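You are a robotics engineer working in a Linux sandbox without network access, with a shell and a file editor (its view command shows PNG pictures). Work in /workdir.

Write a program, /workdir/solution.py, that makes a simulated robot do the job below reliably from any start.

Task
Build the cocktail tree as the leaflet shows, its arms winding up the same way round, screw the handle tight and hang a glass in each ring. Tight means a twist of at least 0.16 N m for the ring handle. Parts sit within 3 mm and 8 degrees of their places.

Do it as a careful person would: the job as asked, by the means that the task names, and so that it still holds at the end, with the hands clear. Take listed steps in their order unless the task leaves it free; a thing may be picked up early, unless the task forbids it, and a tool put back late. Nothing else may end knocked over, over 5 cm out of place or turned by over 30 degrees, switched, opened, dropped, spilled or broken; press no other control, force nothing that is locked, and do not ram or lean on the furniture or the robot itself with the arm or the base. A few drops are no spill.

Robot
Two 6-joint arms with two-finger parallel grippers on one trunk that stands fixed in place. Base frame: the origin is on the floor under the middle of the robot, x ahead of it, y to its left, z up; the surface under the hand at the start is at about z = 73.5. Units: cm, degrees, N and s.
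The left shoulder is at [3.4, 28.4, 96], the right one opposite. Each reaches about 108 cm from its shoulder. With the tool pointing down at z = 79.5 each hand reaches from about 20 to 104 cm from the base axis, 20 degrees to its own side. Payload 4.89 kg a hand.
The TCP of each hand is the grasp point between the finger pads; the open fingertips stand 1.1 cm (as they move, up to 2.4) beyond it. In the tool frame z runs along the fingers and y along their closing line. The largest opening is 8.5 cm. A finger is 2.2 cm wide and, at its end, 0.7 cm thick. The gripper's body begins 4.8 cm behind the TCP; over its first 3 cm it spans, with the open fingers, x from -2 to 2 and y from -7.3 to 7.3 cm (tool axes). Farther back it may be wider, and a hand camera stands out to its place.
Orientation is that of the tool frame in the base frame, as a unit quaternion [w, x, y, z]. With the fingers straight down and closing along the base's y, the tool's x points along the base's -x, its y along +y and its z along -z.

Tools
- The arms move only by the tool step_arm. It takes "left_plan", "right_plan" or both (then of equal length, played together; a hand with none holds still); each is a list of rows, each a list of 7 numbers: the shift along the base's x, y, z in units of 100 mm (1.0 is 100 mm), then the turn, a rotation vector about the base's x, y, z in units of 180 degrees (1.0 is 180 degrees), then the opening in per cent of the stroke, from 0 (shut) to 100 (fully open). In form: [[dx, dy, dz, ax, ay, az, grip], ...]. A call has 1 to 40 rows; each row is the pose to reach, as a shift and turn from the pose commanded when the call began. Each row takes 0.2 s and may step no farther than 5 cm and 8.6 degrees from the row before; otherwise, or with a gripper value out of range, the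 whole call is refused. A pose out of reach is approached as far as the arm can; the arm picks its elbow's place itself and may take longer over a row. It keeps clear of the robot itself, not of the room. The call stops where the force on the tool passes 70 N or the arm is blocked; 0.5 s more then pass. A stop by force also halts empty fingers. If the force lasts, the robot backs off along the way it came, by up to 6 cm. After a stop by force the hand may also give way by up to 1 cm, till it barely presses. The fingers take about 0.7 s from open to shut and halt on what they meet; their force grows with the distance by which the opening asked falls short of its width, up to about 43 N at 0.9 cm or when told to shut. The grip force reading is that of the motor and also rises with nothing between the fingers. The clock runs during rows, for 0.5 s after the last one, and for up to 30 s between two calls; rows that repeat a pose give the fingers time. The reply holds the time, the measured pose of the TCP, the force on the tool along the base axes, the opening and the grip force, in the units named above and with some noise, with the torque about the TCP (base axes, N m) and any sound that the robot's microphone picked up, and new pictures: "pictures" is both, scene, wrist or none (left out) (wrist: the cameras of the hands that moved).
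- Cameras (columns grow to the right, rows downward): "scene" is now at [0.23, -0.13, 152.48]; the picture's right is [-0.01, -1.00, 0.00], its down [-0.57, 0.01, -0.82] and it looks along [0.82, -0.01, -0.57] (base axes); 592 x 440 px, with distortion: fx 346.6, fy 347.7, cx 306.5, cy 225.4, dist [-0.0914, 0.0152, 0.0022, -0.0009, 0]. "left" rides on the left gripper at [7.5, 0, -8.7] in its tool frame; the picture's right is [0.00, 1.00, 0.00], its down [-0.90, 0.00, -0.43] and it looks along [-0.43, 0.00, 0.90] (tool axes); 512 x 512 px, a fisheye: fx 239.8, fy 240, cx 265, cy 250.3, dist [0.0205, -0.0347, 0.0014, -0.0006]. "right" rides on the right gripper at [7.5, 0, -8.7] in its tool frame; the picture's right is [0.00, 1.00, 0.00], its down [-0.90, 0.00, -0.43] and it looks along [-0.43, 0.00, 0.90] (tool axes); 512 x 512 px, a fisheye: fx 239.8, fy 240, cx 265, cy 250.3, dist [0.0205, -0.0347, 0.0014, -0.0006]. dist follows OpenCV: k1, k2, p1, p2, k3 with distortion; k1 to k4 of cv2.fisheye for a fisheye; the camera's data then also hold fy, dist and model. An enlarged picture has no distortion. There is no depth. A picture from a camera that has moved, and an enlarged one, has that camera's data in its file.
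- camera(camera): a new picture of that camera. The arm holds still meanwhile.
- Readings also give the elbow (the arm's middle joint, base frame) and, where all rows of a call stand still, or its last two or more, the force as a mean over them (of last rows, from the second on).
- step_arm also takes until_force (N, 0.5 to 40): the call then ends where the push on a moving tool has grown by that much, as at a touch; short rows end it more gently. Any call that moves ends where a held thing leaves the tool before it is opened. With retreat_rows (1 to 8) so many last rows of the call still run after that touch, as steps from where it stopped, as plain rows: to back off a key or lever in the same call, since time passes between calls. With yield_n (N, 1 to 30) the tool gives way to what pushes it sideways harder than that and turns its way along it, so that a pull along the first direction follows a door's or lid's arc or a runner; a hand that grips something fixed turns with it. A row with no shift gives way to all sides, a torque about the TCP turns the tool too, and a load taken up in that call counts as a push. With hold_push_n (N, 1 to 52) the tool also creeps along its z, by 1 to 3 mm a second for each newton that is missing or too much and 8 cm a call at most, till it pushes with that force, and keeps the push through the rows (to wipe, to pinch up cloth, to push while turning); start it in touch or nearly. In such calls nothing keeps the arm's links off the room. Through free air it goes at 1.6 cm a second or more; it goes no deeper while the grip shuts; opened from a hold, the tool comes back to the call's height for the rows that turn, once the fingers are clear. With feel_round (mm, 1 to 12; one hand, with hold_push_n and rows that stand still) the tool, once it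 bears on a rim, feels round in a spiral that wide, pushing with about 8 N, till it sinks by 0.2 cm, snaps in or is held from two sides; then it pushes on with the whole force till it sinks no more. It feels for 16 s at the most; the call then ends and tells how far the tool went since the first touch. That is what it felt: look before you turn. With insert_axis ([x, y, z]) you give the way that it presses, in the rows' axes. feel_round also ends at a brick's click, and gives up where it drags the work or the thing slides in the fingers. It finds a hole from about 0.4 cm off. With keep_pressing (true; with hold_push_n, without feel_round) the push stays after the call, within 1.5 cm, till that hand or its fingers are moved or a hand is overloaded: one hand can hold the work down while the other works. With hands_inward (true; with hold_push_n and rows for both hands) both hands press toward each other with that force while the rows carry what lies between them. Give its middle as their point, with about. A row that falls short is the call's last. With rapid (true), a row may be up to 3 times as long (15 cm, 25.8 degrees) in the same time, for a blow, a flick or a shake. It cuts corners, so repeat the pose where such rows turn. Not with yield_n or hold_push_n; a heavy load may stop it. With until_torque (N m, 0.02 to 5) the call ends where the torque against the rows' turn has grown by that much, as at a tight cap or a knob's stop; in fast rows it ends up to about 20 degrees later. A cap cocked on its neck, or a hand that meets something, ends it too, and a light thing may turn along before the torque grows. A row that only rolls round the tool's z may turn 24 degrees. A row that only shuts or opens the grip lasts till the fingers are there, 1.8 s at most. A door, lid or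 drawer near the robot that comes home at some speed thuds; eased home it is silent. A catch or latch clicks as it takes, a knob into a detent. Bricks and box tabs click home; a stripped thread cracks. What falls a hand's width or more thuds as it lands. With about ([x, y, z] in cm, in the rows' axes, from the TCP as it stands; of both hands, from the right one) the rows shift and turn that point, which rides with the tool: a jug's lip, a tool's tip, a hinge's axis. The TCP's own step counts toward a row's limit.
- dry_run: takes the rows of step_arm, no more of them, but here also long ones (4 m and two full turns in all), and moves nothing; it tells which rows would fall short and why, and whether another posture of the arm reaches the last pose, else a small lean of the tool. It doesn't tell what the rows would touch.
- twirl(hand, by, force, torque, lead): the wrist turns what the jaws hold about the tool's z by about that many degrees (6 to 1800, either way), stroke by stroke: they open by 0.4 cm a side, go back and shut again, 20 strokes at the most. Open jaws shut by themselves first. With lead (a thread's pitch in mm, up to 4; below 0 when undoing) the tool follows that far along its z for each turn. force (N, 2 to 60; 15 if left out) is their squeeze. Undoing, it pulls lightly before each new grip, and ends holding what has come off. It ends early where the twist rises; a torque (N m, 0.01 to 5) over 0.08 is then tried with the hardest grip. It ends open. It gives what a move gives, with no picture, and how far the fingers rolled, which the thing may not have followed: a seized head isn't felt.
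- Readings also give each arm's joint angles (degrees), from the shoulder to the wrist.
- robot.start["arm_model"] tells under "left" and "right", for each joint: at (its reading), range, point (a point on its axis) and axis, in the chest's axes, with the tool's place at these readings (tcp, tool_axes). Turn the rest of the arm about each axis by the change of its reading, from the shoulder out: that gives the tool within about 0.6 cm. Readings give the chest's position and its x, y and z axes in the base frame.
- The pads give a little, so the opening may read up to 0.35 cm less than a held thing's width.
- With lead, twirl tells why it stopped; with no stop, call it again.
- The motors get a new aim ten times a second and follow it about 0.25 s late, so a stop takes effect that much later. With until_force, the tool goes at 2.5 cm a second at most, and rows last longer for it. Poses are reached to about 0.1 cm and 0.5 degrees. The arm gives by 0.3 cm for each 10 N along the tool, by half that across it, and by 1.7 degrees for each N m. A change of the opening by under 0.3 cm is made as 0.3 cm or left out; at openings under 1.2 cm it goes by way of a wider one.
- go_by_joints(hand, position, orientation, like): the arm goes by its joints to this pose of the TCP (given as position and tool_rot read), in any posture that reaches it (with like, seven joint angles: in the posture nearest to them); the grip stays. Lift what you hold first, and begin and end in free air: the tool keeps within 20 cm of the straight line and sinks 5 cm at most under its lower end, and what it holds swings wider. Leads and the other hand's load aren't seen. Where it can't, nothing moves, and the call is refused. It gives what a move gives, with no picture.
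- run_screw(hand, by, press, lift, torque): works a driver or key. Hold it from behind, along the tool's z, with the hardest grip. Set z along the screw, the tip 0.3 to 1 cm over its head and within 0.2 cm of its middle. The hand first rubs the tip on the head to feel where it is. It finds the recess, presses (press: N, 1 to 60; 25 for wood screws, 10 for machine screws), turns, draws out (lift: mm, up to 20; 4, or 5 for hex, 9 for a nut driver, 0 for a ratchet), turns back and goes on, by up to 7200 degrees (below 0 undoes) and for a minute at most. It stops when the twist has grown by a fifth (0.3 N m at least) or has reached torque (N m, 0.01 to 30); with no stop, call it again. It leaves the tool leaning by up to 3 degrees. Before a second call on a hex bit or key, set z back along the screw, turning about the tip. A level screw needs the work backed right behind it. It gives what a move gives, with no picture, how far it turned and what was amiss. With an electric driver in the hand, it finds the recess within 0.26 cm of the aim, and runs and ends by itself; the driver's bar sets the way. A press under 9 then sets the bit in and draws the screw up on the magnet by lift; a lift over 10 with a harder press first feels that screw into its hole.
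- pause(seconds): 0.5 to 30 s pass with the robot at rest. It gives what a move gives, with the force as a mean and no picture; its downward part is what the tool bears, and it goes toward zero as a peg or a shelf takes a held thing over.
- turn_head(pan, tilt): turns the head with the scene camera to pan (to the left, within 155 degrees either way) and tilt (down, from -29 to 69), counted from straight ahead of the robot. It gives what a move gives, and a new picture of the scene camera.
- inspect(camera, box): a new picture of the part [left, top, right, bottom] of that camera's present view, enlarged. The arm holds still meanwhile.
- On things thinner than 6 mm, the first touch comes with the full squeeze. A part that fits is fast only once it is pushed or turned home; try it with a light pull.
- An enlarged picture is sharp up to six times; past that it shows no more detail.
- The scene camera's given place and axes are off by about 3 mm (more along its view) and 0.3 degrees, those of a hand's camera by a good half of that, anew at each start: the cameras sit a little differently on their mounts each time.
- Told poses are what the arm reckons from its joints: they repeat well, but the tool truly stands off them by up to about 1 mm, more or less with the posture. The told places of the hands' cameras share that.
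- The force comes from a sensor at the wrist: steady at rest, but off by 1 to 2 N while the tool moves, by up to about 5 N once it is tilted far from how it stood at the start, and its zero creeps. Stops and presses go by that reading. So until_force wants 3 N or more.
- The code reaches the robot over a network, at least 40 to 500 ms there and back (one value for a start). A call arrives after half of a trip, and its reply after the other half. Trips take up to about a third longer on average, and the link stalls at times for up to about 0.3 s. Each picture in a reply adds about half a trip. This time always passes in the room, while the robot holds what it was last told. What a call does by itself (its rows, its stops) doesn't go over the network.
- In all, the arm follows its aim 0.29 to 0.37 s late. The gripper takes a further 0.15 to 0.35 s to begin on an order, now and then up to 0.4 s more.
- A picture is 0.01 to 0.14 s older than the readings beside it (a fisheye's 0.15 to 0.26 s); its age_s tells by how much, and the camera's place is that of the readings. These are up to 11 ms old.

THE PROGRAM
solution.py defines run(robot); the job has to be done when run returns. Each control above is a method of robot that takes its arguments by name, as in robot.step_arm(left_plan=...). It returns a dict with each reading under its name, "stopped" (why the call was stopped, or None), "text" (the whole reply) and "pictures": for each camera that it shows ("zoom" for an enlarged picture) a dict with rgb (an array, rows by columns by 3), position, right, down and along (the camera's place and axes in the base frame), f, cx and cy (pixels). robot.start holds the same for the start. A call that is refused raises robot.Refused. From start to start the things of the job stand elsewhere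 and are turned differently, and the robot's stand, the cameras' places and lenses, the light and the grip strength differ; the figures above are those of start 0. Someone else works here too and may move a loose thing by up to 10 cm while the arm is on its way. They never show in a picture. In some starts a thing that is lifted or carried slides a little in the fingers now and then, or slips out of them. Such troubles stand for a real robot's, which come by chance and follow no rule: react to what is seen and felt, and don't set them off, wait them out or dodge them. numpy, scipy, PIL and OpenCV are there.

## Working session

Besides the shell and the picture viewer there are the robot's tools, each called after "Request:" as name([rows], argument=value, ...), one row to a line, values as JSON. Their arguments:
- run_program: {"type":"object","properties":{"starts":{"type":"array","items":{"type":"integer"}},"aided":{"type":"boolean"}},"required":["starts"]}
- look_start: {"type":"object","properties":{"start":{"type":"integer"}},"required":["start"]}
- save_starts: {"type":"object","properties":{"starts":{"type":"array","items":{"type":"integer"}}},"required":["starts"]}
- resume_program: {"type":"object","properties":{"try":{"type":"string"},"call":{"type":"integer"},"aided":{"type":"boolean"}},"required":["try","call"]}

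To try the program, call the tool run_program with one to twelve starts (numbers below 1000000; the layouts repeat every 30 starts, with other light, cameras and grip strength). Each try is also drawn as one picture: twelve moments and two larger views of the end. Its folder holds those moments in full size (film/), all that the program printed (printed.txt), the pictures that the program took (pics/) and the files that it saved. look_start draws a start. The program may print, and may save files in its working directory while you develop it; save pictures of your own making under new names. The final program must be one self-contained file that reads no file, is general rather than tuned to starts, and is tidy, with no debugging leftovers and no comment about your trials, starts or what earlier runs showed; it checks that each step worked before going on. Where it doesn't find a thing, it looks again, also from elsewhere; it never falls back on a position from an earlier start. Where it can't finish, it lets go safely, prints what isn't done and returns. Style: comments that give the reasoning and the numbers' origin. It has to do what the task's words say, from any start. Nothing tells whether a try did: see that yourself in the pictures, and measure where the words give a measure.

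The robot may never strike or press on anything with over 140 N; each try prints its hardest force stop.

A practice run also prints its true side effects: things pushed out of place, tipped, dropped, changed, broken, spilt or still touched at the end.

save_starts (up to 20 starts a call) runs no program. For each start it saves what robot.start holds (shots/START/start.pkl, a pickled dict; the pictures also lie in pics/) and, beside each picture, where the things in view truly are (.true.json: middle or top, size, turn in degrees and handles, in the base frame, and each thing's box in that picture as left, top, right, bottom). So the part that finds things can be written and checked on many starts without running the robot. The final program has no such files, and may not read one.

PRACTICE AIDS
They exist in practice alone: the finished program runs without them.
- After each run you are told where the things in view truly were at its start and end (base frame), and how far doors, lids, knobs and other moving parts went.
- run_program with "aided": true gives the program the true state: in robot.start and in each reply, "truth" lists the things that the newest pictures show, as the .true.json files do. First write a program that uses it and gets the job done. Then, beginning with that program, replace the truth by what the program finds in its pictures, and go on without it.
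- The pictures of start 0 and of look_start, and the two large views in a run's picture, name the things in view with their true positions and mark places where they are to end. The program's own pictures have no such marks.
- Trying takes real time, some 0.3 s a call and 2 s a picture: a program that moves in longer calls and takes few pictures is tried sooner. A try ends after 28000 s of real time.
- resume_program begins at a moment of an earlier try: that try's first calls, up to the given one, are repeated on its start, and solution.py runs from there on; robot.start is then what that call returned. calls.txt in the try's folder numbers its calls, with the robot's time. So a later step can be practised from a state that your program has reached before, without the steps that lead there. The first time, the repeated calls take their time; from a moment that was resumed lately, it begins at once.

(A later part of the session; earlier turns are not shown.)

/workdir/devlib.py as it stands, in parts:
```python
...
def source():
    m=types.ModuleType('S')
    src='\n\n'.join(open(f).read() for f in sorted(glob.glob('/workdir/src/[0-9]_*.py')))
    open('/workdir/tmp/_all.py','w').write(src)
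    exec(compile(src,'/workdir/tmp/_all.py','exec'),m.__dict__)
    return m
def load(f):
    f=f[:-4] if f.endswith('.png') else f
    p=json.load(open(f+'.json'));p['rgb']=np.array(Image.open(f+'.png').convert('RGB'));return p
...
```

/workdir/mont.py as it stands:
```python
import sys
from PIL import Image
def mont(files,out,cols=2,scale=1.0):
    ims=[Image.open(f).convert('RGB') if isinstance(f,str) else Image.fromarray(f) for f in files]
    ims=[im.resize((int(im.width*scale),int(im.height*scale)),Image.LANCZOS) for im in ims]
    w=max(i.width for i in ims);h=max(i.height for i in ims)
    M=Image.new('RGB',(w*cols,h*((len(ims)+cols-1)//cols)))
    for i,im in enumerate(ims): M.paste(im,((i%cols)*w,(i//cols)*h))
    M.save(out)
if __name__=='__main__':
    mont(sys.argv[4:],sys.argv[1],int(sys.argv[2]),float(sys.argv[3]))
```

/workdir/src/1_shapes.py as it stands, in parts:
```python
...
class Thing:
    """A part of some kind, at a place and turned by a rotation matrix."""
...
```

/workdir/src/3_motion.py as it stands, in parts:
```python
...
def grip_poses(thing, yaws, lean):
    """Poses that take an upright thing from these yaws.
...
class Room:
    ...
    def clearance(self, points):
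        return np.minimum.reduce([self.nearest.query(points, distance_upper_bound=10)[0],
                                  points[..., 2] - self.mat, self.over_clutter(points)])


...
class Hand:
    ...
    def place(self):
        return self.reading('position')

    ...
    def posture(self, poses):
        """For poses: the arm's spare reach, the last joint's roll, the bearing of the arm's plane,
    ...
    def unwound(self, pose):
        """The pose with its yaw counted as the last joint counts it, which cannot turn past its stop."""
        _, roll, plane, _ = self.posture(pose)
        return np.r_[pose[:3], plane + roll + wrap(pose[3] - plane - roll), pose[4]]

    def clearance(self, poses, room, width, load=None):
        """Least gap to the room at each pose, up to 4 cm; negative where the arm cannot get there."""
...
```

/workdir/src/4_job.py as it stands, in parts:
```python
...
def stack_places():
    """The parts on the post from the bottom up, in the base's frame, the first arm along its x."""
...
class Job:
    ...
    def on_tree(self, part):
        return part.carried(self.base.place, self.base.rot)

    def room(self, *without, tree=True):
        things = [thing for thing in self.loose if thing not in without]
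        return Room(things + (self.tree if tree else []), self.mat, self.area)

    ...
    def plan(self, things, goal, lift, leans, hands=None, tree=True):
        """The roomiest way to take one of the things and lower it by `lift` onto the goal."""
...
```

```bash
cd /workdir && cat src/4_job.py; cat build.sh mkdev.sh show.sh dev_hook.py devlib.py
```

```text
# ---------------------------------------------------------------------------------------------
# The job

TABLE = 73.5          # as told; the mat's top is then measured
# At this lean the camera looks straight down between the fingers, and the whole hand stays at
# least 0.5 cm behind the post, so it can lead a part all the way down.
STACK_LEAN = -52.0
JAW_GAP = 2.2         # the jaws open this much wider than the thing they go round
HOVER = 2.5           # the fingertips wait this far over a thing while the camera checks on it
TOUCH = 4.0           # N; the reading is off by up to 2 while the tool moves
YAWS = np.arange(0.0, 360, 6)

Carry = namedtuple('Carry', 'merit hand thing lean take_yaw give_yaw')


def stack_places():
    """The parts on the post from the bottom up, in the base's frame, the first arm along its x."""
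    parts, height = [], BASE_HEIGHT
    for kind in STACK:
        arms_below = sum(part.kind is ARM for part in parts)
        parts.append(Thing(kind, UP * height, spin(72 * arms_below)))
        height += kind.height
    return parts


class Job:
    def __init__(self, robot):
        self.robot = robot
        self.hands = Hand(robot, 'left'), Hand(robot, 'right')
        self.mat, self.head_error, self.head_lens = TABLE + 0.5, np.zeros(3), None
        # Until the kit is found, it may lie anywhere that the hands reach.
        self.area = np.array([54.0, -62.0]), np.array([104.0, 62.0])
        self.base, self.loose, self.built = None, [], []

    # -- What is where ------------------------------------------------------------------------

    @property
    def tree(self):
        return [self.base] + [self.on_tree(part) for part in self.built] if self.base else []

    def on_tree(self, part):
        return part.carried(self.base.place, self.base.rot)

    def room(self, *without, tree=True):
        things = [thing for thing in self.loose if thing not in without]
        return Room(things + (self.tree if tree else []), self.mat, self.area)

    def head_look(self, point, radius, others=()):
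        lens = self.head_lens
        local = np.array([lens['right'], lens['down'], lens['along']]) @ (point - lens['position'])
        return Picture(enlarge(self.robot, 'scene', lens, local, radius), self.head_error, others)

    def survey(self):
        """Find the base, if it is not yet known, and all that is not yet on the tree."""
        wanted = Counter(KIT) - Counter(part.kind for part in self.built) + Counter([BASE] * (not self.base))
        low, high = self.area
        if self.loose:
            # Nothing is moved by more than 10 cm, so look round the known places first.
            known = np.array([thing.place[:2] for thing in self.loose])
            low, high = np.maximum(low, known.min(0) - 11), np.minimum(high, known.max(0) + 11)
        middle, half = np.r_[(low + high) / 2, self.mat], (high - low) / 2
        # A tile is 48 cm wide; they overlap by an arm's length, so each thing is whole in one.
        count = int(np.ceil(2 * half[1] / 35))
        tiles = [middle + [0, half[1] * ((2 * k + 1) / count - 1), 3] for k in range(count)]
        pictures = [self.head_look(tile, 24, self.tree) for tile in tiles]
        found = take_stock(pictures, wanted, middle + grid(*half, 0.25))
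        self.loose = [thing for thing in found if thing.kind is not BASE]
        self.base = self.base or next((thing for thing in found if thing.kind is BASE), None)
        missing = wanted - Counter(thing.kind for thing in found)
        if missing:
            print('not seen:', ', '.join(kind.name for kind in missing.elements()))

    def get_bearings(self):
        for hand in self.hands:
            hand.go(hand.pose + RISE * max(0, self.mat + 32 - hand.pose[2]), hand.rest, pace=FAST)
        # From the head, the middle of the hands' reach on the table lies 42 degrees down.
        self.head_lens = self.robot.turn_head(pan=0, tilt=42)['pictures']['scene']
        self.survey()
        if not self.base:
            raise Setback('the base is not to be seen')
        points = np.vstack([thing.skin for thing in self.loose + self.tree])[:, :2]
        self.area = points.min(0) - 4, points.max(0) + 4

    def calibrate(self, hand):
        """Measure one flat part from all round: the differences tell how the camera is mounted."""
        flat = [thing for thing in self.loose if thing.kind in (ARM, SPACER, COLLAR)]
        room = self.room()

        def views(thing):
            plane = bearing(thing.place - hand.shoulder)
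            poses = np.array([[0, 0, 0, plane + yaw, lean] for yaw, lean in
                              ((0, 10), (0, 35), (90, 0), (-90, 0), (140, STACK_LEAN), (-140, STACK_LEAN))], float)
            # From 18 cm, about as far as the camera is from things at work.
            poses[:, :3] = thing.middle - attitude(poses) @ (hand.camera_place + 18 * hand.camera_axes[2])
            return poses[hand.clearance(poses, room, hand.opening) > 2]

        thing = max(flat, key=lambda thing: len(views(thing)) - 0.05 * level_distance(thing.place, hand.shoulder))
        rows, places, seen = [], [], thing
        for pose in sorted(map(hand.unwound, views(thing)), key=lambda pose: abs(pose[3] - 1)):
            hand.travel(pose, room)
            seen, picture = hand.measure(seen, 1.0 if rows else 2.5, rise=0.6 if rows else 1.0)
            if seen.score < 0.5:
                raise Setback(f'the {thing.kind.name} is not where it was')
            # Distance comes from apparent size alone, so it counts less than direction.
            sight = unit(seen.middle - picture.eye)
            weight = np.eye(3) - 0.6 * np.outer(sight, sight)
            rows.append(weight @ np.c_[np.eye(3), -hand.rot])
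            places.append(weight @ seen.middle)
        solution = np.linalg.lstsq(np.vstack(rows), np.concatenate(places))[0]
        misfit = np.abs(np.vstack(rows) @ solution - np.concatenate(places)).max()
        if len(rows) < 3 or misfit > 0.25:
            raise Setback(f'the {hand.side} camera\'s views disagree')
        hand.mount_error = hand.mount_error + solution[3:]
        # The same part tells the mat's height and by how much the head camera is off.
        shift = solution[:3] - thing.middle
        self.mat, self.head_error = self.mat + shift[2], self.head_error + shift
        self.base, *self.loose = (other.shifted(shift) for other in (self.base, *self.loose))
        self.rest(hand)

    def find_post(self, hand, reach=0.7, turn=8.0):
        """Measure the post's end with a hand's camera, and so the base's place and turn."""
        base, _ = hand.measure(self.base, reach, turn, others=[hand.held] if hand.load else [])
        if base.score < 0.4:
            raise Setback('the post is not where it was')
        self.base = base

    def check_load(self, hand):
        """Measure where the load sits in the fingers now."""
        expected = hand.held
        seen, picture = hand.measure(expected, 0.7, rise=0.3, tilt=3)
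        if seen.score < 0.3:
            raise Setback(f'the {seen.kind.name} is not where it should be in the fingers')
        # It was upright when taken, and a tilt under 1.5 degrees is within the picture's error.
        if seen.rot[:, 2] @ expected.rot[:, 2] > np.cos(np.radians(1.5)):
            rot = spin(seen.yaw - expected.yaw) @ expected.rot
            steady = refine([picture], Thing(seen.kind.detail, seen.middle - rot @ seen.kind.middle, rot), 0.1, rise=0.3)
            seen = Thing(seen.kind, steady.place, steady.rot)
        hand.load = seen.seen_from(hand.place, hand.rot)

    # -- Taking and giving --------------------------------------------------------------------

    def rest(self, hand):
        hand.travel(hand.rest, self.room())

    def plan(self, things, goal, lift, leans, hands=None, tree=True):
        """The roomiest way to take one of the things and lower it by `lift` onto the goal."""
        kind, carries = goal.kind, []
        width, goal_room = kind.width + JAW_GAP, self.room(*things[:len(things) == 1], tree=tree)

        def gaps(hand, thing, yaws, lean, room, lift):
            poses = grip_poses(thing, yaws, lean) + np.linspace(0, lift, 2 + int(lift / 4))[:, None, None] * RISE
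            gap = hand.clearance(poses.reshape(-1, 5), room, width).reshape(len(poses), -1).min(0)
            # Leave room to correct the yaw and the place by a little.
            spare, roll, _, _ = hand.posture(poses)
            return np.minimum.reduce([gap, 2 * spare.min(0) - 1, (ROLL_LIMIT - 4 - np.abs(roll).max(0)) / 3])

        for hand, lean in itertools.product(hands or self.hands, leans):
            give = gaps(hand, goal, goal.yaw + YAWS, lean, goal_room, lift)
            for thing in things if give.max() > 0.5 else ():
                room = self.room(thing, tree=thing is not self.base)
                take = gaps(hand, thing, thing.yaw + YAWS, lean, room, kind.bite + HOVER)
                if kind is HANDLE:
                    take[YAWS % 180 != 0] = -9    # by the ring's flat faces
                if kind is BASE:
                    take[YAWS % 36 != 18] = -9    # with one pad on a side of the post
                both = np.minimum(np.minimum(take[:, None], give), 3.0)
                if kind in (ARM, BASE):
                    both[YAWS[:, None] != YAWS] = -9    # these must arrive at the goal's yaw
                # Of equally roomy ways, the plainest: little lean, little turning, near things.
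                turning = np.abs(hand.posture(grip_poses(thing, thing.yaw + YAWS, lean))[1][:, None]
                                 - hand.posture(grip_poses(goal, goal.yaw + YAWS, lean))[1])
                merit = both - 0.002 * turning - 0.01 * abs(lean) - 0.01 * level_distance(thing.place, hand.shoulder)
                i, j = np.unravel_index(merit.argmax(), merit.shape)
                if both[i, j] > 0.5:
                    carries.append(Carry(merit[i, j], hand, thing, lean, thing.yaw + YAWS[i], goal.yaw + YAWS[j]))
        return max(carries, key=lambda carry: carry.merit, default=None)

    def take(self, carry):
        """Take a loose thing and lift it clear."""
        hand, thing, kind = carry.hand, carry.thing, carry.thing.kind
        hover = (kind.bite + HOVER) * RISE
        hand.opening = kind.width + JAW_GAP
        hand.travel(grip_poses(thing, carry.take_yaw, carry.lean) + hover, self.room())
        seen, _ = hand.measure(thing, 1.2)
        if seen.score < 0.45:
            raise Setback(f'the {kind.name} is not where it was')
        pose = grip_poses(seen, carry.take_yaw + wrap(seen.yaw - thing.yaw), carry.lean)
        self.grip(hand, seen, pose)
        self.loose.remove(thing)
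        hand.go(pose + hover)

    def grip(self, hand, thing, pose):
        kind = thing.kind
        hand.go(pose + (kind.bite + 0.5) * RISE)
        if hand.move(pose, pace=SLOW, until_force=TOUCH):
            # A touch at the very end is the mat; any higher, a finger has met something.
            short = hand.place[2] - pose[2]
            hand.go(hand.pose + RISE * (0.25 if short < 0.25 else kind.bite + HOVER))
            if short >= 0.25:
                raise Setback(f'a finger met something beside the {kind.name}')
        hand.set_opening(0)
        if not -0.5 < hand.reading('width') - kind.width < 0.25:
            hand.set_opening(kind.width + JAW_GAP)
            hand.go(pose + (kind.bite + HOVER) * RISE)
            raise Setback(f'the fingers missed the {kind.name}')
        hand.load = thing.seen_from(hand.place, hand.rot)
        hand.load.place[1] = 0    # the jaws centre it

    def release(self, hand):
        """Open and draw back along the fingers, till their tips are clear."""
        kind, hand.load = hand.load.kind, None
        hand.set_opening(kind.width + JAW_GAP)
        hand.go(hand.pose + 0.5 * RISE + np.r_[-(kind.bite + 4) * hand.rot[:, 2], 0, 0])

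    def lower(self, hand, goal, yaw=None, force=TOUCH):
        """Lower the load until it meets something; returns how far over the goal it stopped."""
        hand.move(hand.pose_for(goal, yaw) - 0.5 * RISE, pace=SLOW, until_force=force)
        return hand.held.place[2] - goal.place[2]

    # -- The steps ----------------------------------------------------------------------------

    def draw_base_near(self):
        """Screwing needs the hand upright over the post; bring the base just within that reach."""
        hand = self.screwing_hand = min(self.hands, key=lambda hand: level_distance(self.base.place, hand.shoulder))
        homeward = unit((hand.shoulder - self.base.place) * [1, 1, 0])
        shifts = np.arange(0, 15, 0.1)[:, None] * homeward
        top = grip_poses(Thing(HANDLE, self.base.place + UP * (STUD_TOP + 0.8)), 0, 0)
        shift = shifts[np.argmax(hand.posture(top + np.c_[shifts, 0 * shifts[:, :2]])[0] > 1.2)]
        carry = self.plan([self.base], self.base.shifted(shift), 1, [STACK_LEAN], [hand], tree=False)
        hand.opening = BASE.width + JAW_GAP
        # From here the camera looks straight down on the post.
        view = grip_poses(self.base, carry.take_yaw, STACK_LEAN) + (BASE.bite + HOVER) * RISE
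        view[:3] -= 2.5 * heading(carry.take_yaw)
        hand.travel(view, self.room())
        self.find_post(hand, reach=1.5, turn=36)
        # The post's sides point five ways; the first arm takes the one nearest to the robot.
        self.base.rot = spin(180 + wrap(self.base.yaw - 180, 72))
        goal = self.base.shifted(shift)
        carry = self.plan([self.base], goal, 1, [STACK_LEAN], [hand], tree=False)
        pose = grip_poses(self.base, carry.take_yaw, STACK_LEAN)
        hand.travel(pose + (BASE.bite + HOVER) * RISE, self.room())
        self.grip(hand, self.base, pose)
        # The arm gives 0.3 cm under the base's kilogram.
        hand.go(pose + RISE, hand.pose_for(goal) + RISE, pace=SLOW)
        self.lower(hand, goal, force=7)
        self.base = Thing(BASE, [*hand.held.place[:2], self.mat], goal.rot)
        self.release(hand)
        self.rest(hand)

    def thread(self, part):
        """Put the next part on the post and lead it down to its seat."""
        kind = part.kind
        lift = STUD_TOP + 0.7 - part.place[2]
        self.survey()
        # Once the camera stays over the stud's top, the hand may stand steeper and needs less room.
        leans = [STACK_LEAN] if part.place[2] < 14 else [STACK_LEAN, -42, -34]
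        things = [thing for thing in self.loose if thing.kind is kind]
        carry = self.plan(things, self.on_tree(part), lift, leans, tree=False)
        if not carry:
            raise Setback(f'no way to bring a {kind.name} to the post')
        hand, yaw = carry.hand, None if kind is ARM else carry.give_yaw
        self.take(carry)
        for _ in range(3):
            # With the part a little beyond the post, the camera sees both from above.
            view = hand.pose_for(self.on_tree(part), yaw) + lift * RISE
            view[:3] -= 2.9 * heading(view[3])
            hand.travel(view, self.room())
            self.check_load(hand)
            self.find_post(hand)
            over = hand.pose_for(self.on_tree(part), yaw) + lift * RISE
            hand.go(over, pace=SLOW)
            if abs(self.lower(hand, self.on_tree(part), yaw, force=7)) < 0.3:
                break
            hand.go(over)
        else:
            raise Setback(f'the {kind.name} does not go down the post')
        self.built.append(part)
        self.release(hand)
        self.rest(hand)

    def attempt(self, step, *arguments):
        step(*arguments)

    def build(self):
        self.attempt(self.get_bearings)
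        for hand in self.hands:
            self.attempt(self.calibrate, hand)
        self.attempt(self.draw_base_near)
        for part in stack_places():
            self.attempt(self.thread, part)


def run(robot):
    Job(robot).build()
#!/bin/bash
# usage: ./build.sh [dev files...]
cd /workdir
python3 - "$@" <<'PY'
import sys,glob
parts=[open(f).read().strip('\n') for f in sorted(glob.glob('src/[0-9]_*.py'))+sys.argv[1:]]
open('solution.py','w').write('\n\n\n'.join(parts)+'\n')
PY
python3 -c "import ast;ast.parse(open('/workdir/solution.py').read())"
#!/bin/bash
# usage: ./mkdev.sh [stop_step|0] [checkpoint.pkl] [extra dev file]
cd /workdir
echo "_STOP = ${1:-0}" > tmp/opts.py
if [ -n "$2" ] && [ "$2" != "-" ]; then echo "_RESUME = '$(base64 -w0 $2)'" >> tmp/opts.py; fi
./build.sh tmp/opts.py dev_hook.py $3
#!/bin/bash
# usage: ./show.sh RUN [pattern]  -- compact log
grep -E "${2:-STEP|SEE|until_|SOUND|Setback|Error|stopped|not |again|END|mount|SCREW}" runs/$1/printed.txt | sed -e 's/truth-err.*//' -e "s/{'until_force': /{uf/" -e 's/  */ /g' | cut -c1-${3:-170}
# ======== DEV HOOK ========
import time as _time, pickle as _pickle, base64 as _b64, traceback as _tb, sys as _sys
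np.set_printoptions(precision=2, suppress=True, linewidth=220)
_D = dict(calls=0, truth=[], n=0, t0=_time.time(), clock=0, job=None)
_KINDS = {k.name: k for k in (BASE, POST_END, SLEEVE, SPACER, ARM, COLLAR, HANDLE, GLASS, RING)}
class _Proxy:
    def __init__(s, r): s._r = r; s.start = r.start; s.Refused = r.Refused
    def __getattr__(s, name):
        f = getattr(s._r, name)
        def g(**kw):
            r = f(**kw); _D['calls'] += 1; _D['clock'] = r.get('clock', _D['clock'])
            if r.get('truth'): _D['truth'] = r['truth']
            snd = [l for l in r.get('text', '').split('\n') if 'sound' in l.lower() or 'heard' in l.lower()]
            if snd: print('      SOUND', snd)
            if name not in ('step_arm', 'inspect', 'turn_head'): print('   ', name, {k: v for k, v in kw.items()}, '->', r['text'][:400].replace('\n', ' | '))
            return r
        return g
_play = Hand.play
def _play2(self, poses, **o):
    r = _play(self, poses, **o)
    err = self.place - poses[-1][:3]
    print('  c%d %s %s n%d %s e%s F%s T%s w%.2f %s' % (_D['calls'], self.side[0], poses[-1], len(poses), o or '', err, self.reading('wrist_force'), self.reading('wrist_torque'), self.reading('width'), (r or '').replace('the force on the tool changed by as much as was asked','FORCE').replace('the commanded pose now lies','')[:100]))
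    return r
Hand.play = _play2
def _truth_err(t):
    name = {'glass': 'cordial glass'}.get(t.kind.name, t.kind.name); best = ''
    c = []
    for x in _D['truth']:
        if isinstance(x, dict) and x.get('name') == name and 'centre' in x: c.append(t.middle - np.array(x['centre']))
    return min(c, key=np.linalg.norm) if c else ''
def _overlay(pic, things, tag):
    im = np.ascontiguousarray(pic.rgb[..., ::-1]).copy()
    for t in things:
        pts, _ = t.outline(pic.eye, max(0.05, 6 / pic.scale(t.middle)), [o for o in pic.others if o is not t])
        for u in pic.project(pts): cv2.circle(im, (int(u[0] * 8), int(u[1] * 8)), 6, (0, 0, 255), -1, cv2.LINE_AA, 3)
    cv2.putText(im, tag, (5, 18), 0, 0.55, (255, 255, 0), 2, cv2.LINE_AA)
    cv2.imwrite('ov_%03d.jpg' % _D['calls'], im, [1, 88])
_locate = locate
def locate(picture, thing, *a, **k):
    t = _locate(picture, thing, *a, **k)
    print('  c%d SEE %s %s yaw %.1f tilt %.1f score %.2f moved %s %.1f truth-err %s' % (_D['calls'], t.kind.name, t.place, t.yaw, t.tilt, t.score, t.place - thing.place, wrap(t.yaw - thing.yaw), _truth_err(t)))
    _overlay(picture, [t], 'c%d %s %.2f' % (_D['calls'], t.kind.name, t.score))
    return t
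_stock = take_stock
def take_stock(pictures, wanted, places):
    t0 = _time.time(); f = _stock(pictures, wanted, places)
    print('  c%d STOCK %.1fs' % (_D['calls'], _time.time() - t0), ' '.join('%s(%.1f,%.1f|%.2f)' % (t.kind.name.split()[-1][:3], *t.place[:2], t.score) for t in f))
    return f
def _enc(o):
    if isinstance(o, Thing): return ('T', o.kind.name, o.place.tolist(), o.rot.tolist())
    if isinstance(o, Hand): return ('H', o.side)
    if isinstance(o, list): return [_enc(x) for x in o]
    if isinstance(o, dict) and 'rgb' in o: return {**o, 'rgb': o['rgb'].shape}
    return o
def _dec(o, job):
    if isinstance(o, tuple) and isinstance(o[0], str) and o[0] == 'T': return Thing(_KINDS[o[1]], o[2], np.array(o[3]))
    if isinstance(o, tuple) and isinstance(o[0], str) and o[0] == 'H': return job.hands[o[1] == 'right']
    if isinstance(o, list): return [_dec(x, job) for x in o]
    if isinstance(o, dict) and 'rgb' in o: return {**o, 'rgb': np.zeros(o['rgb'], np.uint8)}
    return o
_HF = ('load', 'opening', 'aim', 'pose', 'lens', 'camera_place', 'camera_axes', 'mount_error')
def _checkpoint(job):
    st = dict(job={k: _enc(v) for k, v in vars(job).items() if k not in ('robot', 'hands')}, hands=[{k: _enc(getattr(h, k)) for k in _HF} for h in job.hands], calls=_D['calls'], n=_D['n'])
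    open('ck_%03d.pkl' % _D['calls'], 'wb').write(_pickle.dumps(st))
_attempt = Job.attempt
_RESUME = globals().get('_RESUME')
def _attempt2(self, step, *a):
    _D['n'] += 1
    if _RESUME and _D['n'] <= _D['skip']: return True
    print('STEP %d %s %s  [call %d, clock %.0f, real %.0f]' % (_D['n'], step.__name__, ' '.join(getattr(getattr(x, 'kind', None), 'name', getattr(x, 'side', '')) for x in a), _D['calls'], _D['clock'], _time.time() - _D['t0']))
    r = _attempt(self, step, *a)
    if step.__name__ == 'calibrate': print('  mount', a[0].mount_error, 'mat %.2f' % self.mat, 'head', self.head_error)
    _checkpoint(self)
    if _D['n'] == globals().get('_STOP'): raise SystemExit
    return r
Job.attempt = _attempt2
_init = Job.__init__
def _init2(self, robot):
    if _RESUME:
        st = _pickle.loads(_b64.b64decode(_RESUME))
        robot.start = dict(robot.start); robot.start['pictures'] = {s: _dec(h['lens'], None) for s, h in zip(('left', 'right'), st['hands'])}
    _init(self, robot); _D['job'] = self
    if _RESUME:
        for k, v in st['job'].items(): setattr(self, k, _dec(v, self))
        for h, d in zip(self.hands, st['hands']):
            for k, v in d.items(): setattr(h, k, _dec(v, self))
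        _D['calls'], _D['skip'] = st['calls'], st['n']
Job.__init__ = _init2
_run = run
def run(robot):
    try: _run(_Proxy(robot))
    except SystemExit: pass
    except Exception: _tb.print_exc(file=_sys.stdout)
    print('END calls %d clock %.0f real %.0f' % (_D['calls'], _D['clock'], _time.time() - _D['t0']))
import glob,json,types,sys
import numpy as np, cv2
from PIL import Image
def source():
    m=types.ModuleType('S')
    src='\n\n'.join(open(f).read() for f in sorted(glob.glob('/workdir/src/[0-9]_*.py')))
    open('/workdir/tmp/_all.py','w').write(src)
    exec(compile(src,'/workdir/tmp/_all.py','exec'),m.__dict__)
    return m
def load(f):
    f=f[:-4] if f.endswith('.png') else f
    p=json.load(open(f+'.json'));p['rgb']=np.array(Image.open(f+'.png').convert('RGB'));return p
def draw(pic,things,z=1,label=True):
    im=cv2.resize(pic.rgb,None,fx=z,fy=z,interpolation=cv2.INTER_CUBIC)
    for t in things:
        pts,_=t.outline(pic.eye,max(0.05,5/pic.scale(t.middle)/z),[o for o in pic.others])
        for u in (pic.project(pts)+0.5)*z-0.5:
            cv2.circle(im,(int(u[0]*8),int(u[1]*8)),6,(255,0,0),-1,cv2.LINE_AA,3)
        if label:
            u=pic.project(t.place)*z
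            cv2.putText(im,'%s %.2f'%(t.kind.name[-6:],t.score),(int(u[0])-30,int(u[1])+28),0,0.42,(0,0,255),1,cv2.LINE_AA)
    return im
```

```bash
cd /workdir && ls runs/ && head -5 runs/013_start0/calls.txt && tail -8 runs/013_start0/calls.txt | cut -c1-200 && ./show.sh 013_start0 "" 150 | head -150
```

```text
002_start1
004_start0
005_start1
005_start2
005_start3
005_start4
005_start5
005_start6
005_start7
005_start8
006_start0
007_start0
008_start3
009_start23
009_start5
009_start9
010_start0
011_start0
012_start0
013_start0
1 3.1 s step_arm
2 5.8 s step_arm
3 7.0 s turn_head
4 7.2 s inspect
5 7.4 s inspect
206 460.5 s step_arm
207 462.2 s step_arm
208 463.6 s step_arm
209 469.1 s step_arm
210 470.2 s step_arm
211 470.3 s inspect
212 470.5 s inspect
213 470.7 s inspect
STEP 6 thread ring arm [call 65, clock 0, real 153]
 c70 SEE hub [72.87 22.56 74.49] yaw 89.8 tilt 0.0 score 0.88 moved [ 0.14 -0.19 0. ] -0.1 
 c72 l [ 72.01 23.34 77.49 137.76 -52. ] n3 {uf4.0} e[-0.01 -0.03 0.01] F[ 0.5 -2.7 0.2] T[0.27 0.02 0.29] w5.40 
 c77 SEE hub [ 84.87 13.13 100.99] yaw -160.7 tilt 0.7 score 0.88 moved [ 0.05 0.03 -0.11] 1.6 
 c78 SEE post [83.67 10.5 74.49] yaw -162.1 tilt 0.0 score 0.62 moved [ 0.09 -0.01 0. ] -0.0 
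 c80 l [ 83.12 9.42 87.22 -115.81 -51.89] n22 {uf7} e[-0.02 -0.02 0.43] F[ 1.6 -0.2 0.3] T[0.11 0.12 0.26] w3.17 stopped in row 22 (left hand): FORCE;
STEP 7 thread short spacer [call 83, clock 197, real 235]
 c89 SEE short spacer [75.74 -3.93 74.49] yaw 0.0 tilt 0.0 score 0.91 moved [-0.13 0.01 -0. ] -0.0 
 c91 r [ 74.61 -3.69 76.93 168. -52. ] n2 {uf4.0} e[ 0.05 -0.02 -0.02] F[0.4 0.7 0. ] T[-0.1 0.02 -0.09] w5.35 
 c95 SEE short spacer [ 86.7 10.27 101.04] yaw 5.6 tilt 0.5 score 0.86 moved [ 0.16 0.06 -0.06] 0.0 
 c96 SEE post [83.57 10.52 74.49] yaw -162.7 tilt 0.0 score 0.57 moved [-0.1 0.03 0. ] -0.6 
 c98 r [ 82.31 10.58 88.64 173.93 -51.89] n19 {uf7} e[-0.04 0.02 0.46] F[0.5 0.1 0.8] T[-0.03 -0.01 -0.04] w3.07 stopped in row 19 (right hand): FORCE
STEP 8 thread ring arm [call 102, clock 238, real 298]
 c107 SEE hub [78.94 37.52 74.49] yaw 89.8 tilt 0.0 score 0.88 moved [ 0.23 -0.3 -0. ] -0.1 
 c109 l [ 78.69 36.39 77.49 -102.22 -52. ] n3 {uf4.0} e[-0.03 -0.02 0.02] F[ 1.2 -0.4 -0.9] T[0.14 0.09 0.14] w5.45 
 c114 SEE hub [ 83.04 7.77 101.03] yaw -89.8 tilt 0.2 score 0.91 moved [ 0.12 0.1 -0.03] 1.0 
 c115 SEE post [83.64 10.52 74.49] yaw -162.3 tilt 0.0 score 0.66 moved [ 0.07 -0. 0. ] 0.3 
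 c117 l [ 83.8 11.57 90.19 76.33 -51.88] n18 {uf7} e[0.02 0.02 0.38] F[-0.5 -2.1 0.4] T[ 0.02 -0.08 -0.03] w3.17 stopped in row 18 (left hand): FORCE;
STEP 9 thread short spacer [call 120, clock 277, real 370]
 c126 SEE short spacer [ 75.81 -10.42 74.49] yaw -0.0 tilt 0.0 score 0.81 moved [-0.09 0.07 0. ] 0.0 
 c128 r [ 75.41 -10.33 77.18 168. -34. ] n2 {uf4.0} e[-0.01 -0.01 0.01] F[ 0.2 -1. 0.5] T[0.11 0.07 0.06] w5.45 
 c132 SEE short spacer [ 86.61 10.69 101.08] yaw 11.3 tilt 0.4 score 0.80 moved [ 0.07 0.17 -0. ] 0.0 
 c133 SEE post [83.53 10.51 74.49] yaw -163.0 tilt 0.0 score 0.52 moved [-0.11 -0.01 0. ] -0.7 
 c135 r [ 83.02 10.33 91.83 179.69 -33.91] n15 {uf7} e[0.04 0.02 0.51] F[0. 0.1 0.9] T[-0.03 0. -0.04] w3.07 stopped in row 15 (right hand): FORCE; on
STEP 10 thread ring arm [call 139, clock 318, real 440]
 c144 SEE hub [87.89 37.58 74.49] yaw 90.2 tilt 0.0 score 0.92 moved [ 0.14 -0.25 -0. ] 0.4 
 c146 l [ 87.76 37.18 77.74 -107.77 -34. ] n3 {uf4.0} e[-0. 0.03 -0.02] F[ 1.5 -0.3 0. ] T[0.03 0.2 0.12] w5.45 
 c151 SEE hub [ 85.82 8.86 100.98] yaw -18.3 tilt 0.2 score 0.83 moved [ 0.01 0.1 -0.17] 0.7 
 c152 SEE post [83.6 10.54 74.49] yaw -162.7 tilt 0.0 score 0.61 moved [0.08 0.03 0. ] 0.3 
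 c154 l [ 83.27 10.68 93.54 142.85 -33.96] n14 {uf7} e[ 0.07 -0.05 0.33] F[ 1. -2.6 1.8] T[0.25 0.16 0.16] w3.17 stopped in row 14 (left hand): FORCE;
STEP 11 thread short spacer [call 157, clock 360, real 516]
 c163 SEE short spacer [82.87 -4.01 74.49] yaw 0.0 tilt 0.0 score 0.89 moved [-0.07 -0.07 -0. ] -0.0 
 c165 l [ 82.46 -4.1 77.18 -168. -34. ] n2 {uf4.0} e[0. 0.03 0.03] F[ 1.2 -1.6 0.8] T[0.19 0.18 0.18] w5.45 
 c169 SEE short spacer [ 86.3 11.67 101.05] yaw 11.2 tilt 0.7 score 0.78 moved [ 0.04 0.01 -0.03] -0.0 
 c170 SEE post [83.63 10.46 74.49] yaw -161.5 tilt 0.0 score 0.62 moved [ 0.02 -0.08 0. ] 1.2 
 c172 l [ 83.2 10.27 94.88 -156.71 -33.99] n12 {uf7} e[ 0.02 -0.01 0.35] F[ 1.4 -1.3 4.8] T[0.25 0.2 0.21] w3.12 
STEP 12 thread ring arm [call 175, clock 399, real 575]
 c180 SEE hub [81.84 22.61 74.49] yaw 89.5 tilt 0.0 score 0.88 moved [ 0.05 -0.13 -0. ] 2.9 
 c182 l [ 80.91 23.31 77.49 143.48 -52. ] n3 {uf4.0} e[-0.04 -0.01 -0. ] F[ 0.6 -2.9 0.7] T[0.31 0.11 0.31] w5.40 
 c186 SEE hub [ 84.68 7.61 100.93] yaw 55.8 tilt 0.5 score 0.87 moved [ 0.11 -0.02 -0.14] 1.4 
 c187 SEE post [83.65 10.53 74.49] yaw -162.3 tilt 0.0 score 0.56 moved [0.02 0.07 0. ] -0.7 
 c189 l [ 83.21 11.64 96.28 106.53 -52.01] n10 {uf7} e[0.03 0.01 0.35] F[ 0. -2.5 1.5] T[ 0.19 -0.04 0.13] w3.17 stopped in row 10 (left hand): FORCE;
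STEP 13 thread short spacer [call 192, clock 434, real 640]
 c197 SEE short spacer [ 82.79 -10.37 74.49] yaw -0.0 tilt 0.0 score 0.87 moved [-0.2 0.12 -0. ] -0.0 
 c199 r [ 81.73 -9.9 76.93 156. -52. ] n2 {uf4.0} e[-0.03 -0.04 -0.02] F[0.5 0.1 0.5] T[-0.01 0.09 -0.03] w5.35 
 c203 SEE short spacer [ 86.63 10.05 101.05] yaw 11.3 tilt 0.9 score 0.86 moved [ 0.15 0.15 -0.02] -0.0 
 c204 SEE post [83.58 10.58 74.49] yaw -162.0 tilt 0.0 score 0.51 moved [-0.07 0.05 0. ] 0.2 
 c206 r [ 82.27 10.69 97.58 167.74 -52.01] n8 {uf7} e[-0.04 0.01 0.49] F[0.8 0.5 1.2] T[-0.04 0.06 -0.03] w3.07 stopped in row 8 (right hand): FORCE; 
STEP 14 thread ring arm [call 210, clock 470, real 699]
 raise Setback(f'the {self.side} hand finds no clear way')
<run_path>.Setback: the left hand finds no clear way
END calls 213 clock 470 real 706
```

View /workdir/start0/pics/000_scene.png

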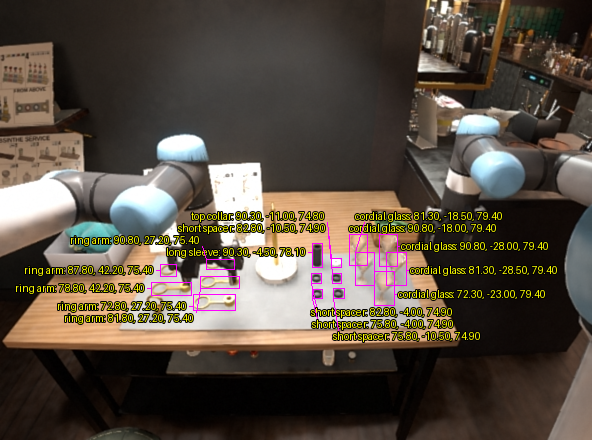

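```bash
cd /workdir && ls runs/013_start0 | head -60 && python3 mont.py tmp/m.png 4 0.6 runs/013_start0/ov_{077,078,095,096,186,187,203,204}.jpg
```

```text
calls.txt
ck_083.pkl
ck_102.pkl
ck_120.pkl
ck_139.pkl
ck_157.pkl
ck_175.pkl
ck_192.pkl
ck_210.pkl
film
film.png
ov_070.jpg
ov_077.jpg
ov_078.jpg
ov_089.jpg
ov_095.jpg
ov_096.jpg
ov_107.jpg
ov_114.jpg
ov_115.jpg
ov_126.jpg
ov_132.jpg
ov_133.jpg
ov_144.jpg
ov_151.jpg
ov_152.jpg
ov_163.jpg
ov_169.jpg
ov_170.jpg
ov_180.jpg
ov_186.jpg
ov_187.jpg
ov_197.jpg
ov_203.jpg
ov_204.jpg
pics
printed.txt
solution.py
```

View /workdir/tmp/m.png

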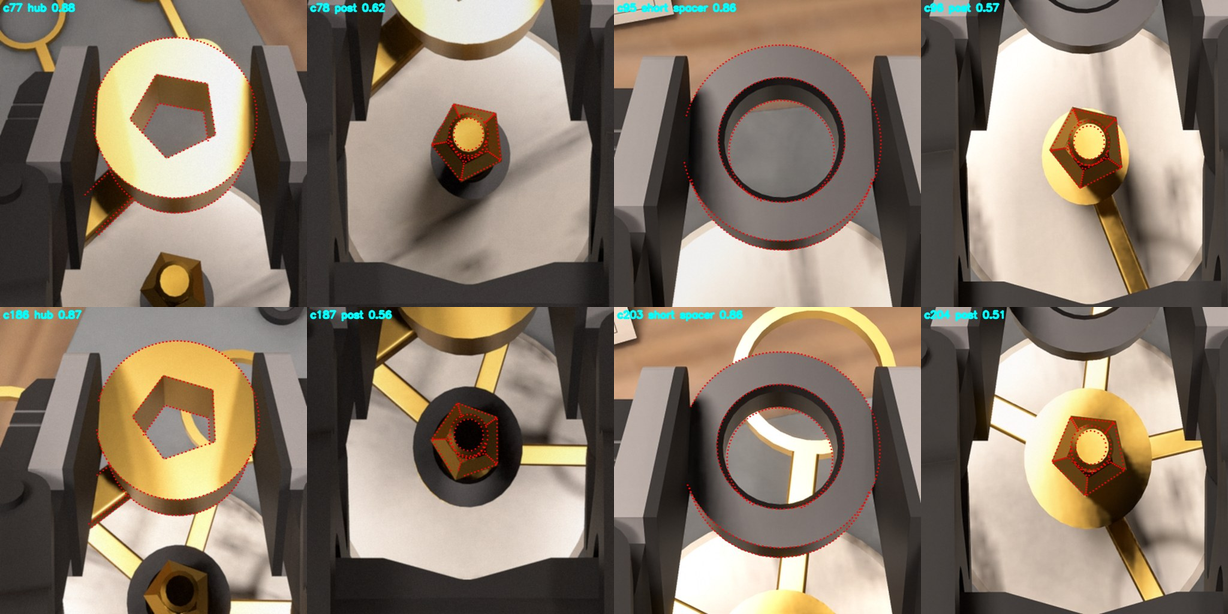

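```bash
cd /workdir && cat t_plan.py; tail -30 runs/013_start0/printed.txt | cut -c1-420
```

```text
from devlib import *
import pickle,time
np.set_printoptions(precision=1,suppress=True,linewidth=170)
S=source();T=S.Thing
class R: start=pickle.load(open('shots/0/start.pkl','rb'))
J=S.Job(R);J.mat=74.4
def mk(k,ps,yaw=0): return [T(k,[*p,74.4],S.spin(yaw)) for p in ps]
J.loose=mk(S.SLEEVE,[(90.3,-4.5)])+mk(S.SPACER,[(82.8,-4),(75.8,-4),(75.8,-10.5),(82.8,-10.5)])+mk(S.COLLAR,[(90.3,-11)])+mk(S.ARM,[(90.8,22.5),(81.8,22.5),(72.8,22.5),(87.8,37.5),(78.8,37.5)],90)+mk(S.HANDLE,[(69.8,43.5)],90)+mk(S.GLASS,[(90.8,-18),(90.8,-28),(81.3,-18.5),(81.3,-28.5),(72.3,-23)])
J.base=T(S.BASE,[87.3,9.1,74.4],S.spin(198))
pts=np.vstack([t.skin for t in J.loose+J.tree])[:,:2];J.area=pts.min(0)-4,pts.max(0)+4;print(J.area)
J.base=T(S.BASE,[83.4,10.7,74.4],S.spin(198))
if __name__=='__main__':
  for part in S.stack_places():
    t0=time.time();lift=S.STUD_TOP+0.7-part.place[2]
    c=J.plan([t for t in J.loose if t.kind is part.kind],J.on_tree(part),lift,[-52] if part.place[2]<14 else [-52,-42,-34],tree=False)
    if c is None: print(part.kind.name,'none');J.built.append(part);continue
    h=c.hand;t1=time.time()
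    print(part.kind.name,'%.2f'%c.merit,h.side,c.thing.place,c.lean,'az take %.0f give %.0f'%(S.wrap(c.take_yaw+180),S.wrap(c.give_yaw+180)),'%.1fs'%(t1-t0))
    h.pose=h.rest;h.opening=5.4;h.load=None
    p=S.grip_poses(c.thing,c.take_yaw,c.lean);hv=p+(part.kind.bite+2.5)*S.RISE
    print('   ',*h.route(hv,J.room()));h.pose=hv;h.load=c.thing.seen_from(p[:3],S.attitude(p));J.loose.remove(c.thing);h.opening=3.2
    v=h.pose_for(J.on_tree(part),c.give_yaw)+lift*S.RISE;v[:3]-=2.9*S.heading(v[3])
    print('   ',*h.route(v,J.room()));J.built.append(part)
    h.pose=h.pose_for(J.on_tree(part),c.give_yaw);h.load=None;h.pose=h.pose+np.r_[-5*S.attitude(h.pose)[:,2],0,0]
    print('   ',*h.route(h.rest,J.room()),'%.1fs'%(time.time()-t1))
STEP 14 thread ring arm  [call 210, clock 470, real 699]
  c213 STOCK 3.7s arm(90.9,22.8|0.61) han(69.6,43.8|0.68) col(90.5,-11.0|0.71) gla(91.3,-28.1|0.57) gla(81.7,-18.6|0.57) gla(72.6,-23.2|0.57) gla(91.3,-18.1|0.55) gla(81.8,-28.8|0.54)
Traceback (most recent call last):
  File "solution.py", line 1207, in run
    try: _run(_Proxy(robot))
         ~~~~^^^^^^^^^^^^^^^
  File "solution.py", line 1110, in run
    Job(robot).build()
    ~~~~~~~~~~~~~~~~^^
  File "solution.py", line 1106, in build
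    self.attempt(self.thread, part)
    ~~~~~~~~~~~~^^^^^^^^^^^^^^^^^^^
  File "solution.py", line 1187, in _attempt2
    r = _attempt(self, step, *a)
  File "solution.py", line 1098, in attempt
    step(*arguments)
    ~~~~^^^^^^^^^^^^
  File "solution.py", line 1078, in thread
    self.take(carry)
    ~~~~~~~~~^^^^^^^
  File "solution.py", line 999, in take
    hand.travel(grip_poses(thing, carry.take_yaw, carry.lean) + hover, self.room())
    ~~~~~~~~~~~^^^^^^^^^^^^^^^^^^^^^^^^^^^^^^^^^^^^^^^^^^^^^^^^^^^^^^^^^^^^^^^^^^^^
  File "solution.py", line 781, in travel
    self.go(*self.route(goal, room), pace=FAST if self.load is None else STEADY)
             ~~~~~~~~~~^^^^^^^^^^^^
  File "solution.py", line 745, in route
    raise Setback(f'the {self.side} hand finds no clear way')
<run_path>.Setback: the left hand finds no clear way
END calls 213 clock 470 real 706
```

View /workdir/runs/013_start0/film.png

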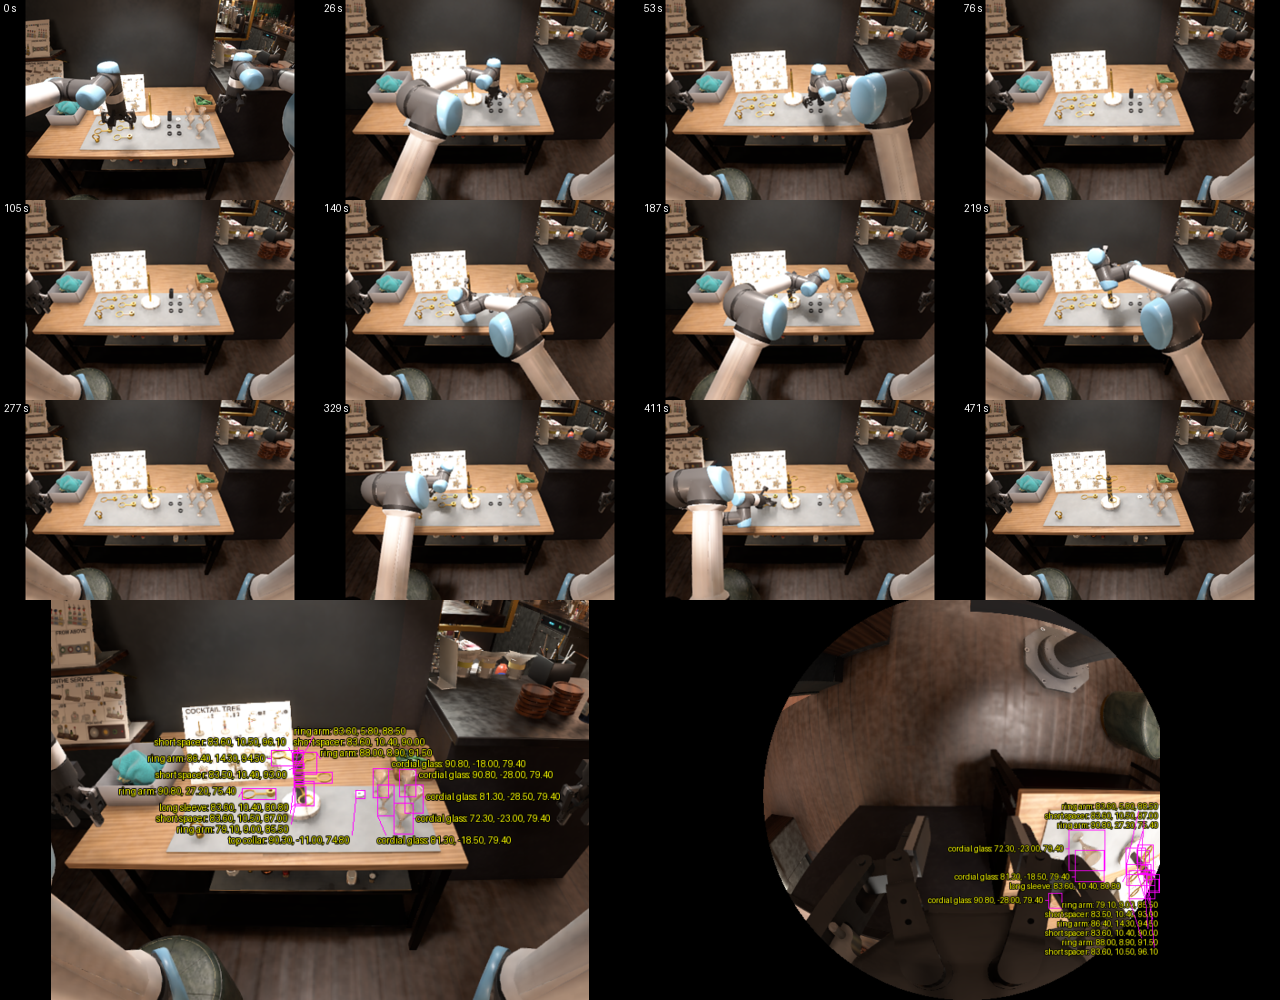

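```bash
cd /workdir && cat >> devlib.py <<'EOF'
def from_ck(S,f,start='shots/0/start.pkl'):
    import pickle
    class R: pass
    R.start=pickle.load(open(start,'rb'))
    J=S.Job(R);st=pickle.load(open(f,'rb'))
    K={k.name:k for k in vars(S).values() if isinstance(k,S.Kind)}
    def dec(o):
        if isinstance(o,tuple) and isinstance(o[0],str) and o[0]=='T': return S.Thing(K[o[1]],o[2],np.array(o[3]))
        if isinstance(o,tuple) and isinstance(o[0],str) and o[0]=='H': return J.hands[o[1]=='right']
        if isinstance(o,list): return [dec(x) for x in o]
        return o
    for k,v in st['job'].items(): setattr(J,k,dec(v))
    for h,d in zip(J.hands,st['hands']):
        for k,v in d.items(): setattr(h,k,dec(v))
    return J
EOF
cat > tmp/t1.py <<'EOF'
import sys;sys.path.insert(0,'.')
from devlib import *
import time
np.set_printoptions(precision=1,suppress=True,linewidth=170)
S=source();J=from_ck(S,'runs/013_start0/ck_210.pkl')
print(J.area,[(t.kind.name,t.place) for t in J.loose])
part=S.stack_places()[9];lift=S.STUD_TOP+0.7-part.place[2]
c=J.plan([t for t in J.loose if t.kind is part.kind],J.on_tree(part),lift,[-52,-42,-34],tree=False)
print(c)
h=c.hand;h.opening=5.4
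p=S.grip_poses(c.thing,c.take_yaw,c.lean);hv=p+(part.kind.bite+2.5)*S.RISE
print(h.unwound(hv),h.pose)
ps=hv+np.arange(0,30,2.)[:,None]*S.RISE
print(h.clearance(ps,J.room(),5.4));print(h.posture(ps)[0],h.posture(ps)[1])
for lean in (-52,-42,-34,-20,0):
  ps=S.grip_poses(c.thing,c.thing.yaw+S.YAWS,lean)
  print(lean,'take',h.clearance(ps,J.room(c.thing),5.4)[::2])
  g=J.on_tree(part)
  ps=S.grip_poses(g,g.yaw+S.YAWS,lean)+lift*S.RISE
  print(lean,'give',h.clearance(ps,J.room(c.thing,tree=False),5.4)[::2])
t0=time.time();ps=hv+np.linspace(0,30,20)[:,None]*S.RISE;r=J.room()
for i in range(50):h.clearance(ps,r,5.4)
print((time.time()-t0)/50)
EOF
python3 tmp/t1.py
```

```text
(array([ 65.1, -35.9]), array([99.2, 52.4])) [('ring arm', array([90.9, 22.8, 74.5])), ('ring handle', array([69.6, 43.8, 74.5])), ('top collar', array([ 90.5, -11. ,  74.5])), ('glass', array([ 91.3, -28.2,  74.5])), ('glass', array([ 72.6, -23.2,  74.5])), ('glass', array([ 81.7, -18.6,  74.5])), ('glass', array([ 81.8, -28.8,  74.5])), ('glass', array([ 91.3, -18.1,  74.5]))]
Carry(merit=np.float64(-0.2284898452709062), hand=<S.Hand object at 0x7f8c1bee1550>, thing=<S.Thing object at 0x7f8c1bf0d6d0>, lean=-34, take_yaw=np.float64(155.75597781911324), give_yaw=np.float64(191.96768800714773))
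[ 90.5  23.   81.5 155.8 -34. ] [ 48.  56. 104.  -0.   0.]
[1.6 0.9 0.3 0.  0.  0.  0.  0.  1.2 3.1 4.  4.  4.  4.  4. ]
[18.1 18.  17.9 17.7 17.5 17.2 16.9 16.5 16.  15.5 14.9 14.2 13.6 12.8 12. ] [159.6 159.6 159.6 159.6 159.6 159.6 159.6 159.6 159.6 159.6 159.6 159.6 159.6 159.6 159.6]
-52 take [-9.2 -8.7 -7.5 -5.8 -3.5 -0.5  0.8 -9.  -9.   0.7  0.7 -2.2 -4.6 -4.5 -2.5 -9.  -9.  -9.  -9.  -9.  -9.  -9.  -9.  -9.  -9.  -9.  -9.  -9.  -9.  -7.9]
-52 give [ 4.  4.  4. -9. -9.  4.  4.  4.  4.  4.  4. -9. -9. -9. -9. -9. -9. -9. -9. -9. -9. -9. -9. -9. -9. -9.  4.  4.  4.  4.]
-42 take [-6.3 -5.9 -5.  -3.5 -1.5  1.   1.5 -9.  -9.   1.3  0.4 -2.3 -4.6 -4.8 -3.5 -9.  -9.  -9.  -9.  -9.  -9.  -9.  -9.  -9.  -9.  -9.  -9.  -9.  -9.  -6. ]
-42 give [ 4.  4.  4. -9. -9.  4.  4.  4.  4.  4.  4. -9. -9. -9. -9. -9. -9. -9. -9. -9. -9. -9. -9. -9. -9.  4.  4.  4.  4.  4.]
-34 take [-3.7 -3.4 -2.7 -1.4  0.3  1.7  1.8 -9.   1.5  0.3 -0.8 -2.2 -4.4 -4.2 -4.4 -4.3 -9.  -9.  -9.  -9.  -9.  -9.  -9.  -9.  -9.  -9.  -9.  -9.  -3.  -3.5]
-34 give [ 4.  4.  4. -9. -9.  4.  4.  4.  4.  4.  4. -9. -9. -9. -9. -9. -9. -9. -9. -9. -9. -9. -9. -9. -9.  4.  4.  4.  4.  4.]
-20 take [ 1.   1.2  1.5  2.   1.6  0.8  0.5 -9.  -1.5 -2.6 -3.7 -4.6 -3.8 -2.7 -3.6 -4.6 -3.8 -9.  -9.  -9.  -9.  -9.  -9.  -9.  -9.  -9.  -9.  -1.7 -0.5  0.1]
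-20 give [ 4.  4.  4. -9. -9.  4.  4.  4.  4.  4.  4.  4. -9. -9. -9. -9. -9. -9. -9. -9. -9. -9. -9. -9. -9.  4.  4.  4.  4.  4.]
0 take [-1.6 -1.6 -1.6 -1.6 -1.6 -1.6 -1.7 -9.  -1.8 -1.7 -1.6 -1.6 -1.6 -1.6 -1.6 -1.6 -1.6 -1.6 -1.6 -1.6 -1.6 -1.6 -1.6 -1.6 -1.6 -1.6 -1.6 -1.6 -1.6 -1.6]
0 give [ 4.  4.  4. -9. -9.  4.  4.  4.  4.  4.  4.  4.  4.  4.  4.  4.  4.  4.  4.  4.  4.  4.  4.  4.  4.  4.  4.  4.  4.  4.]
0.0016198968887329102
```

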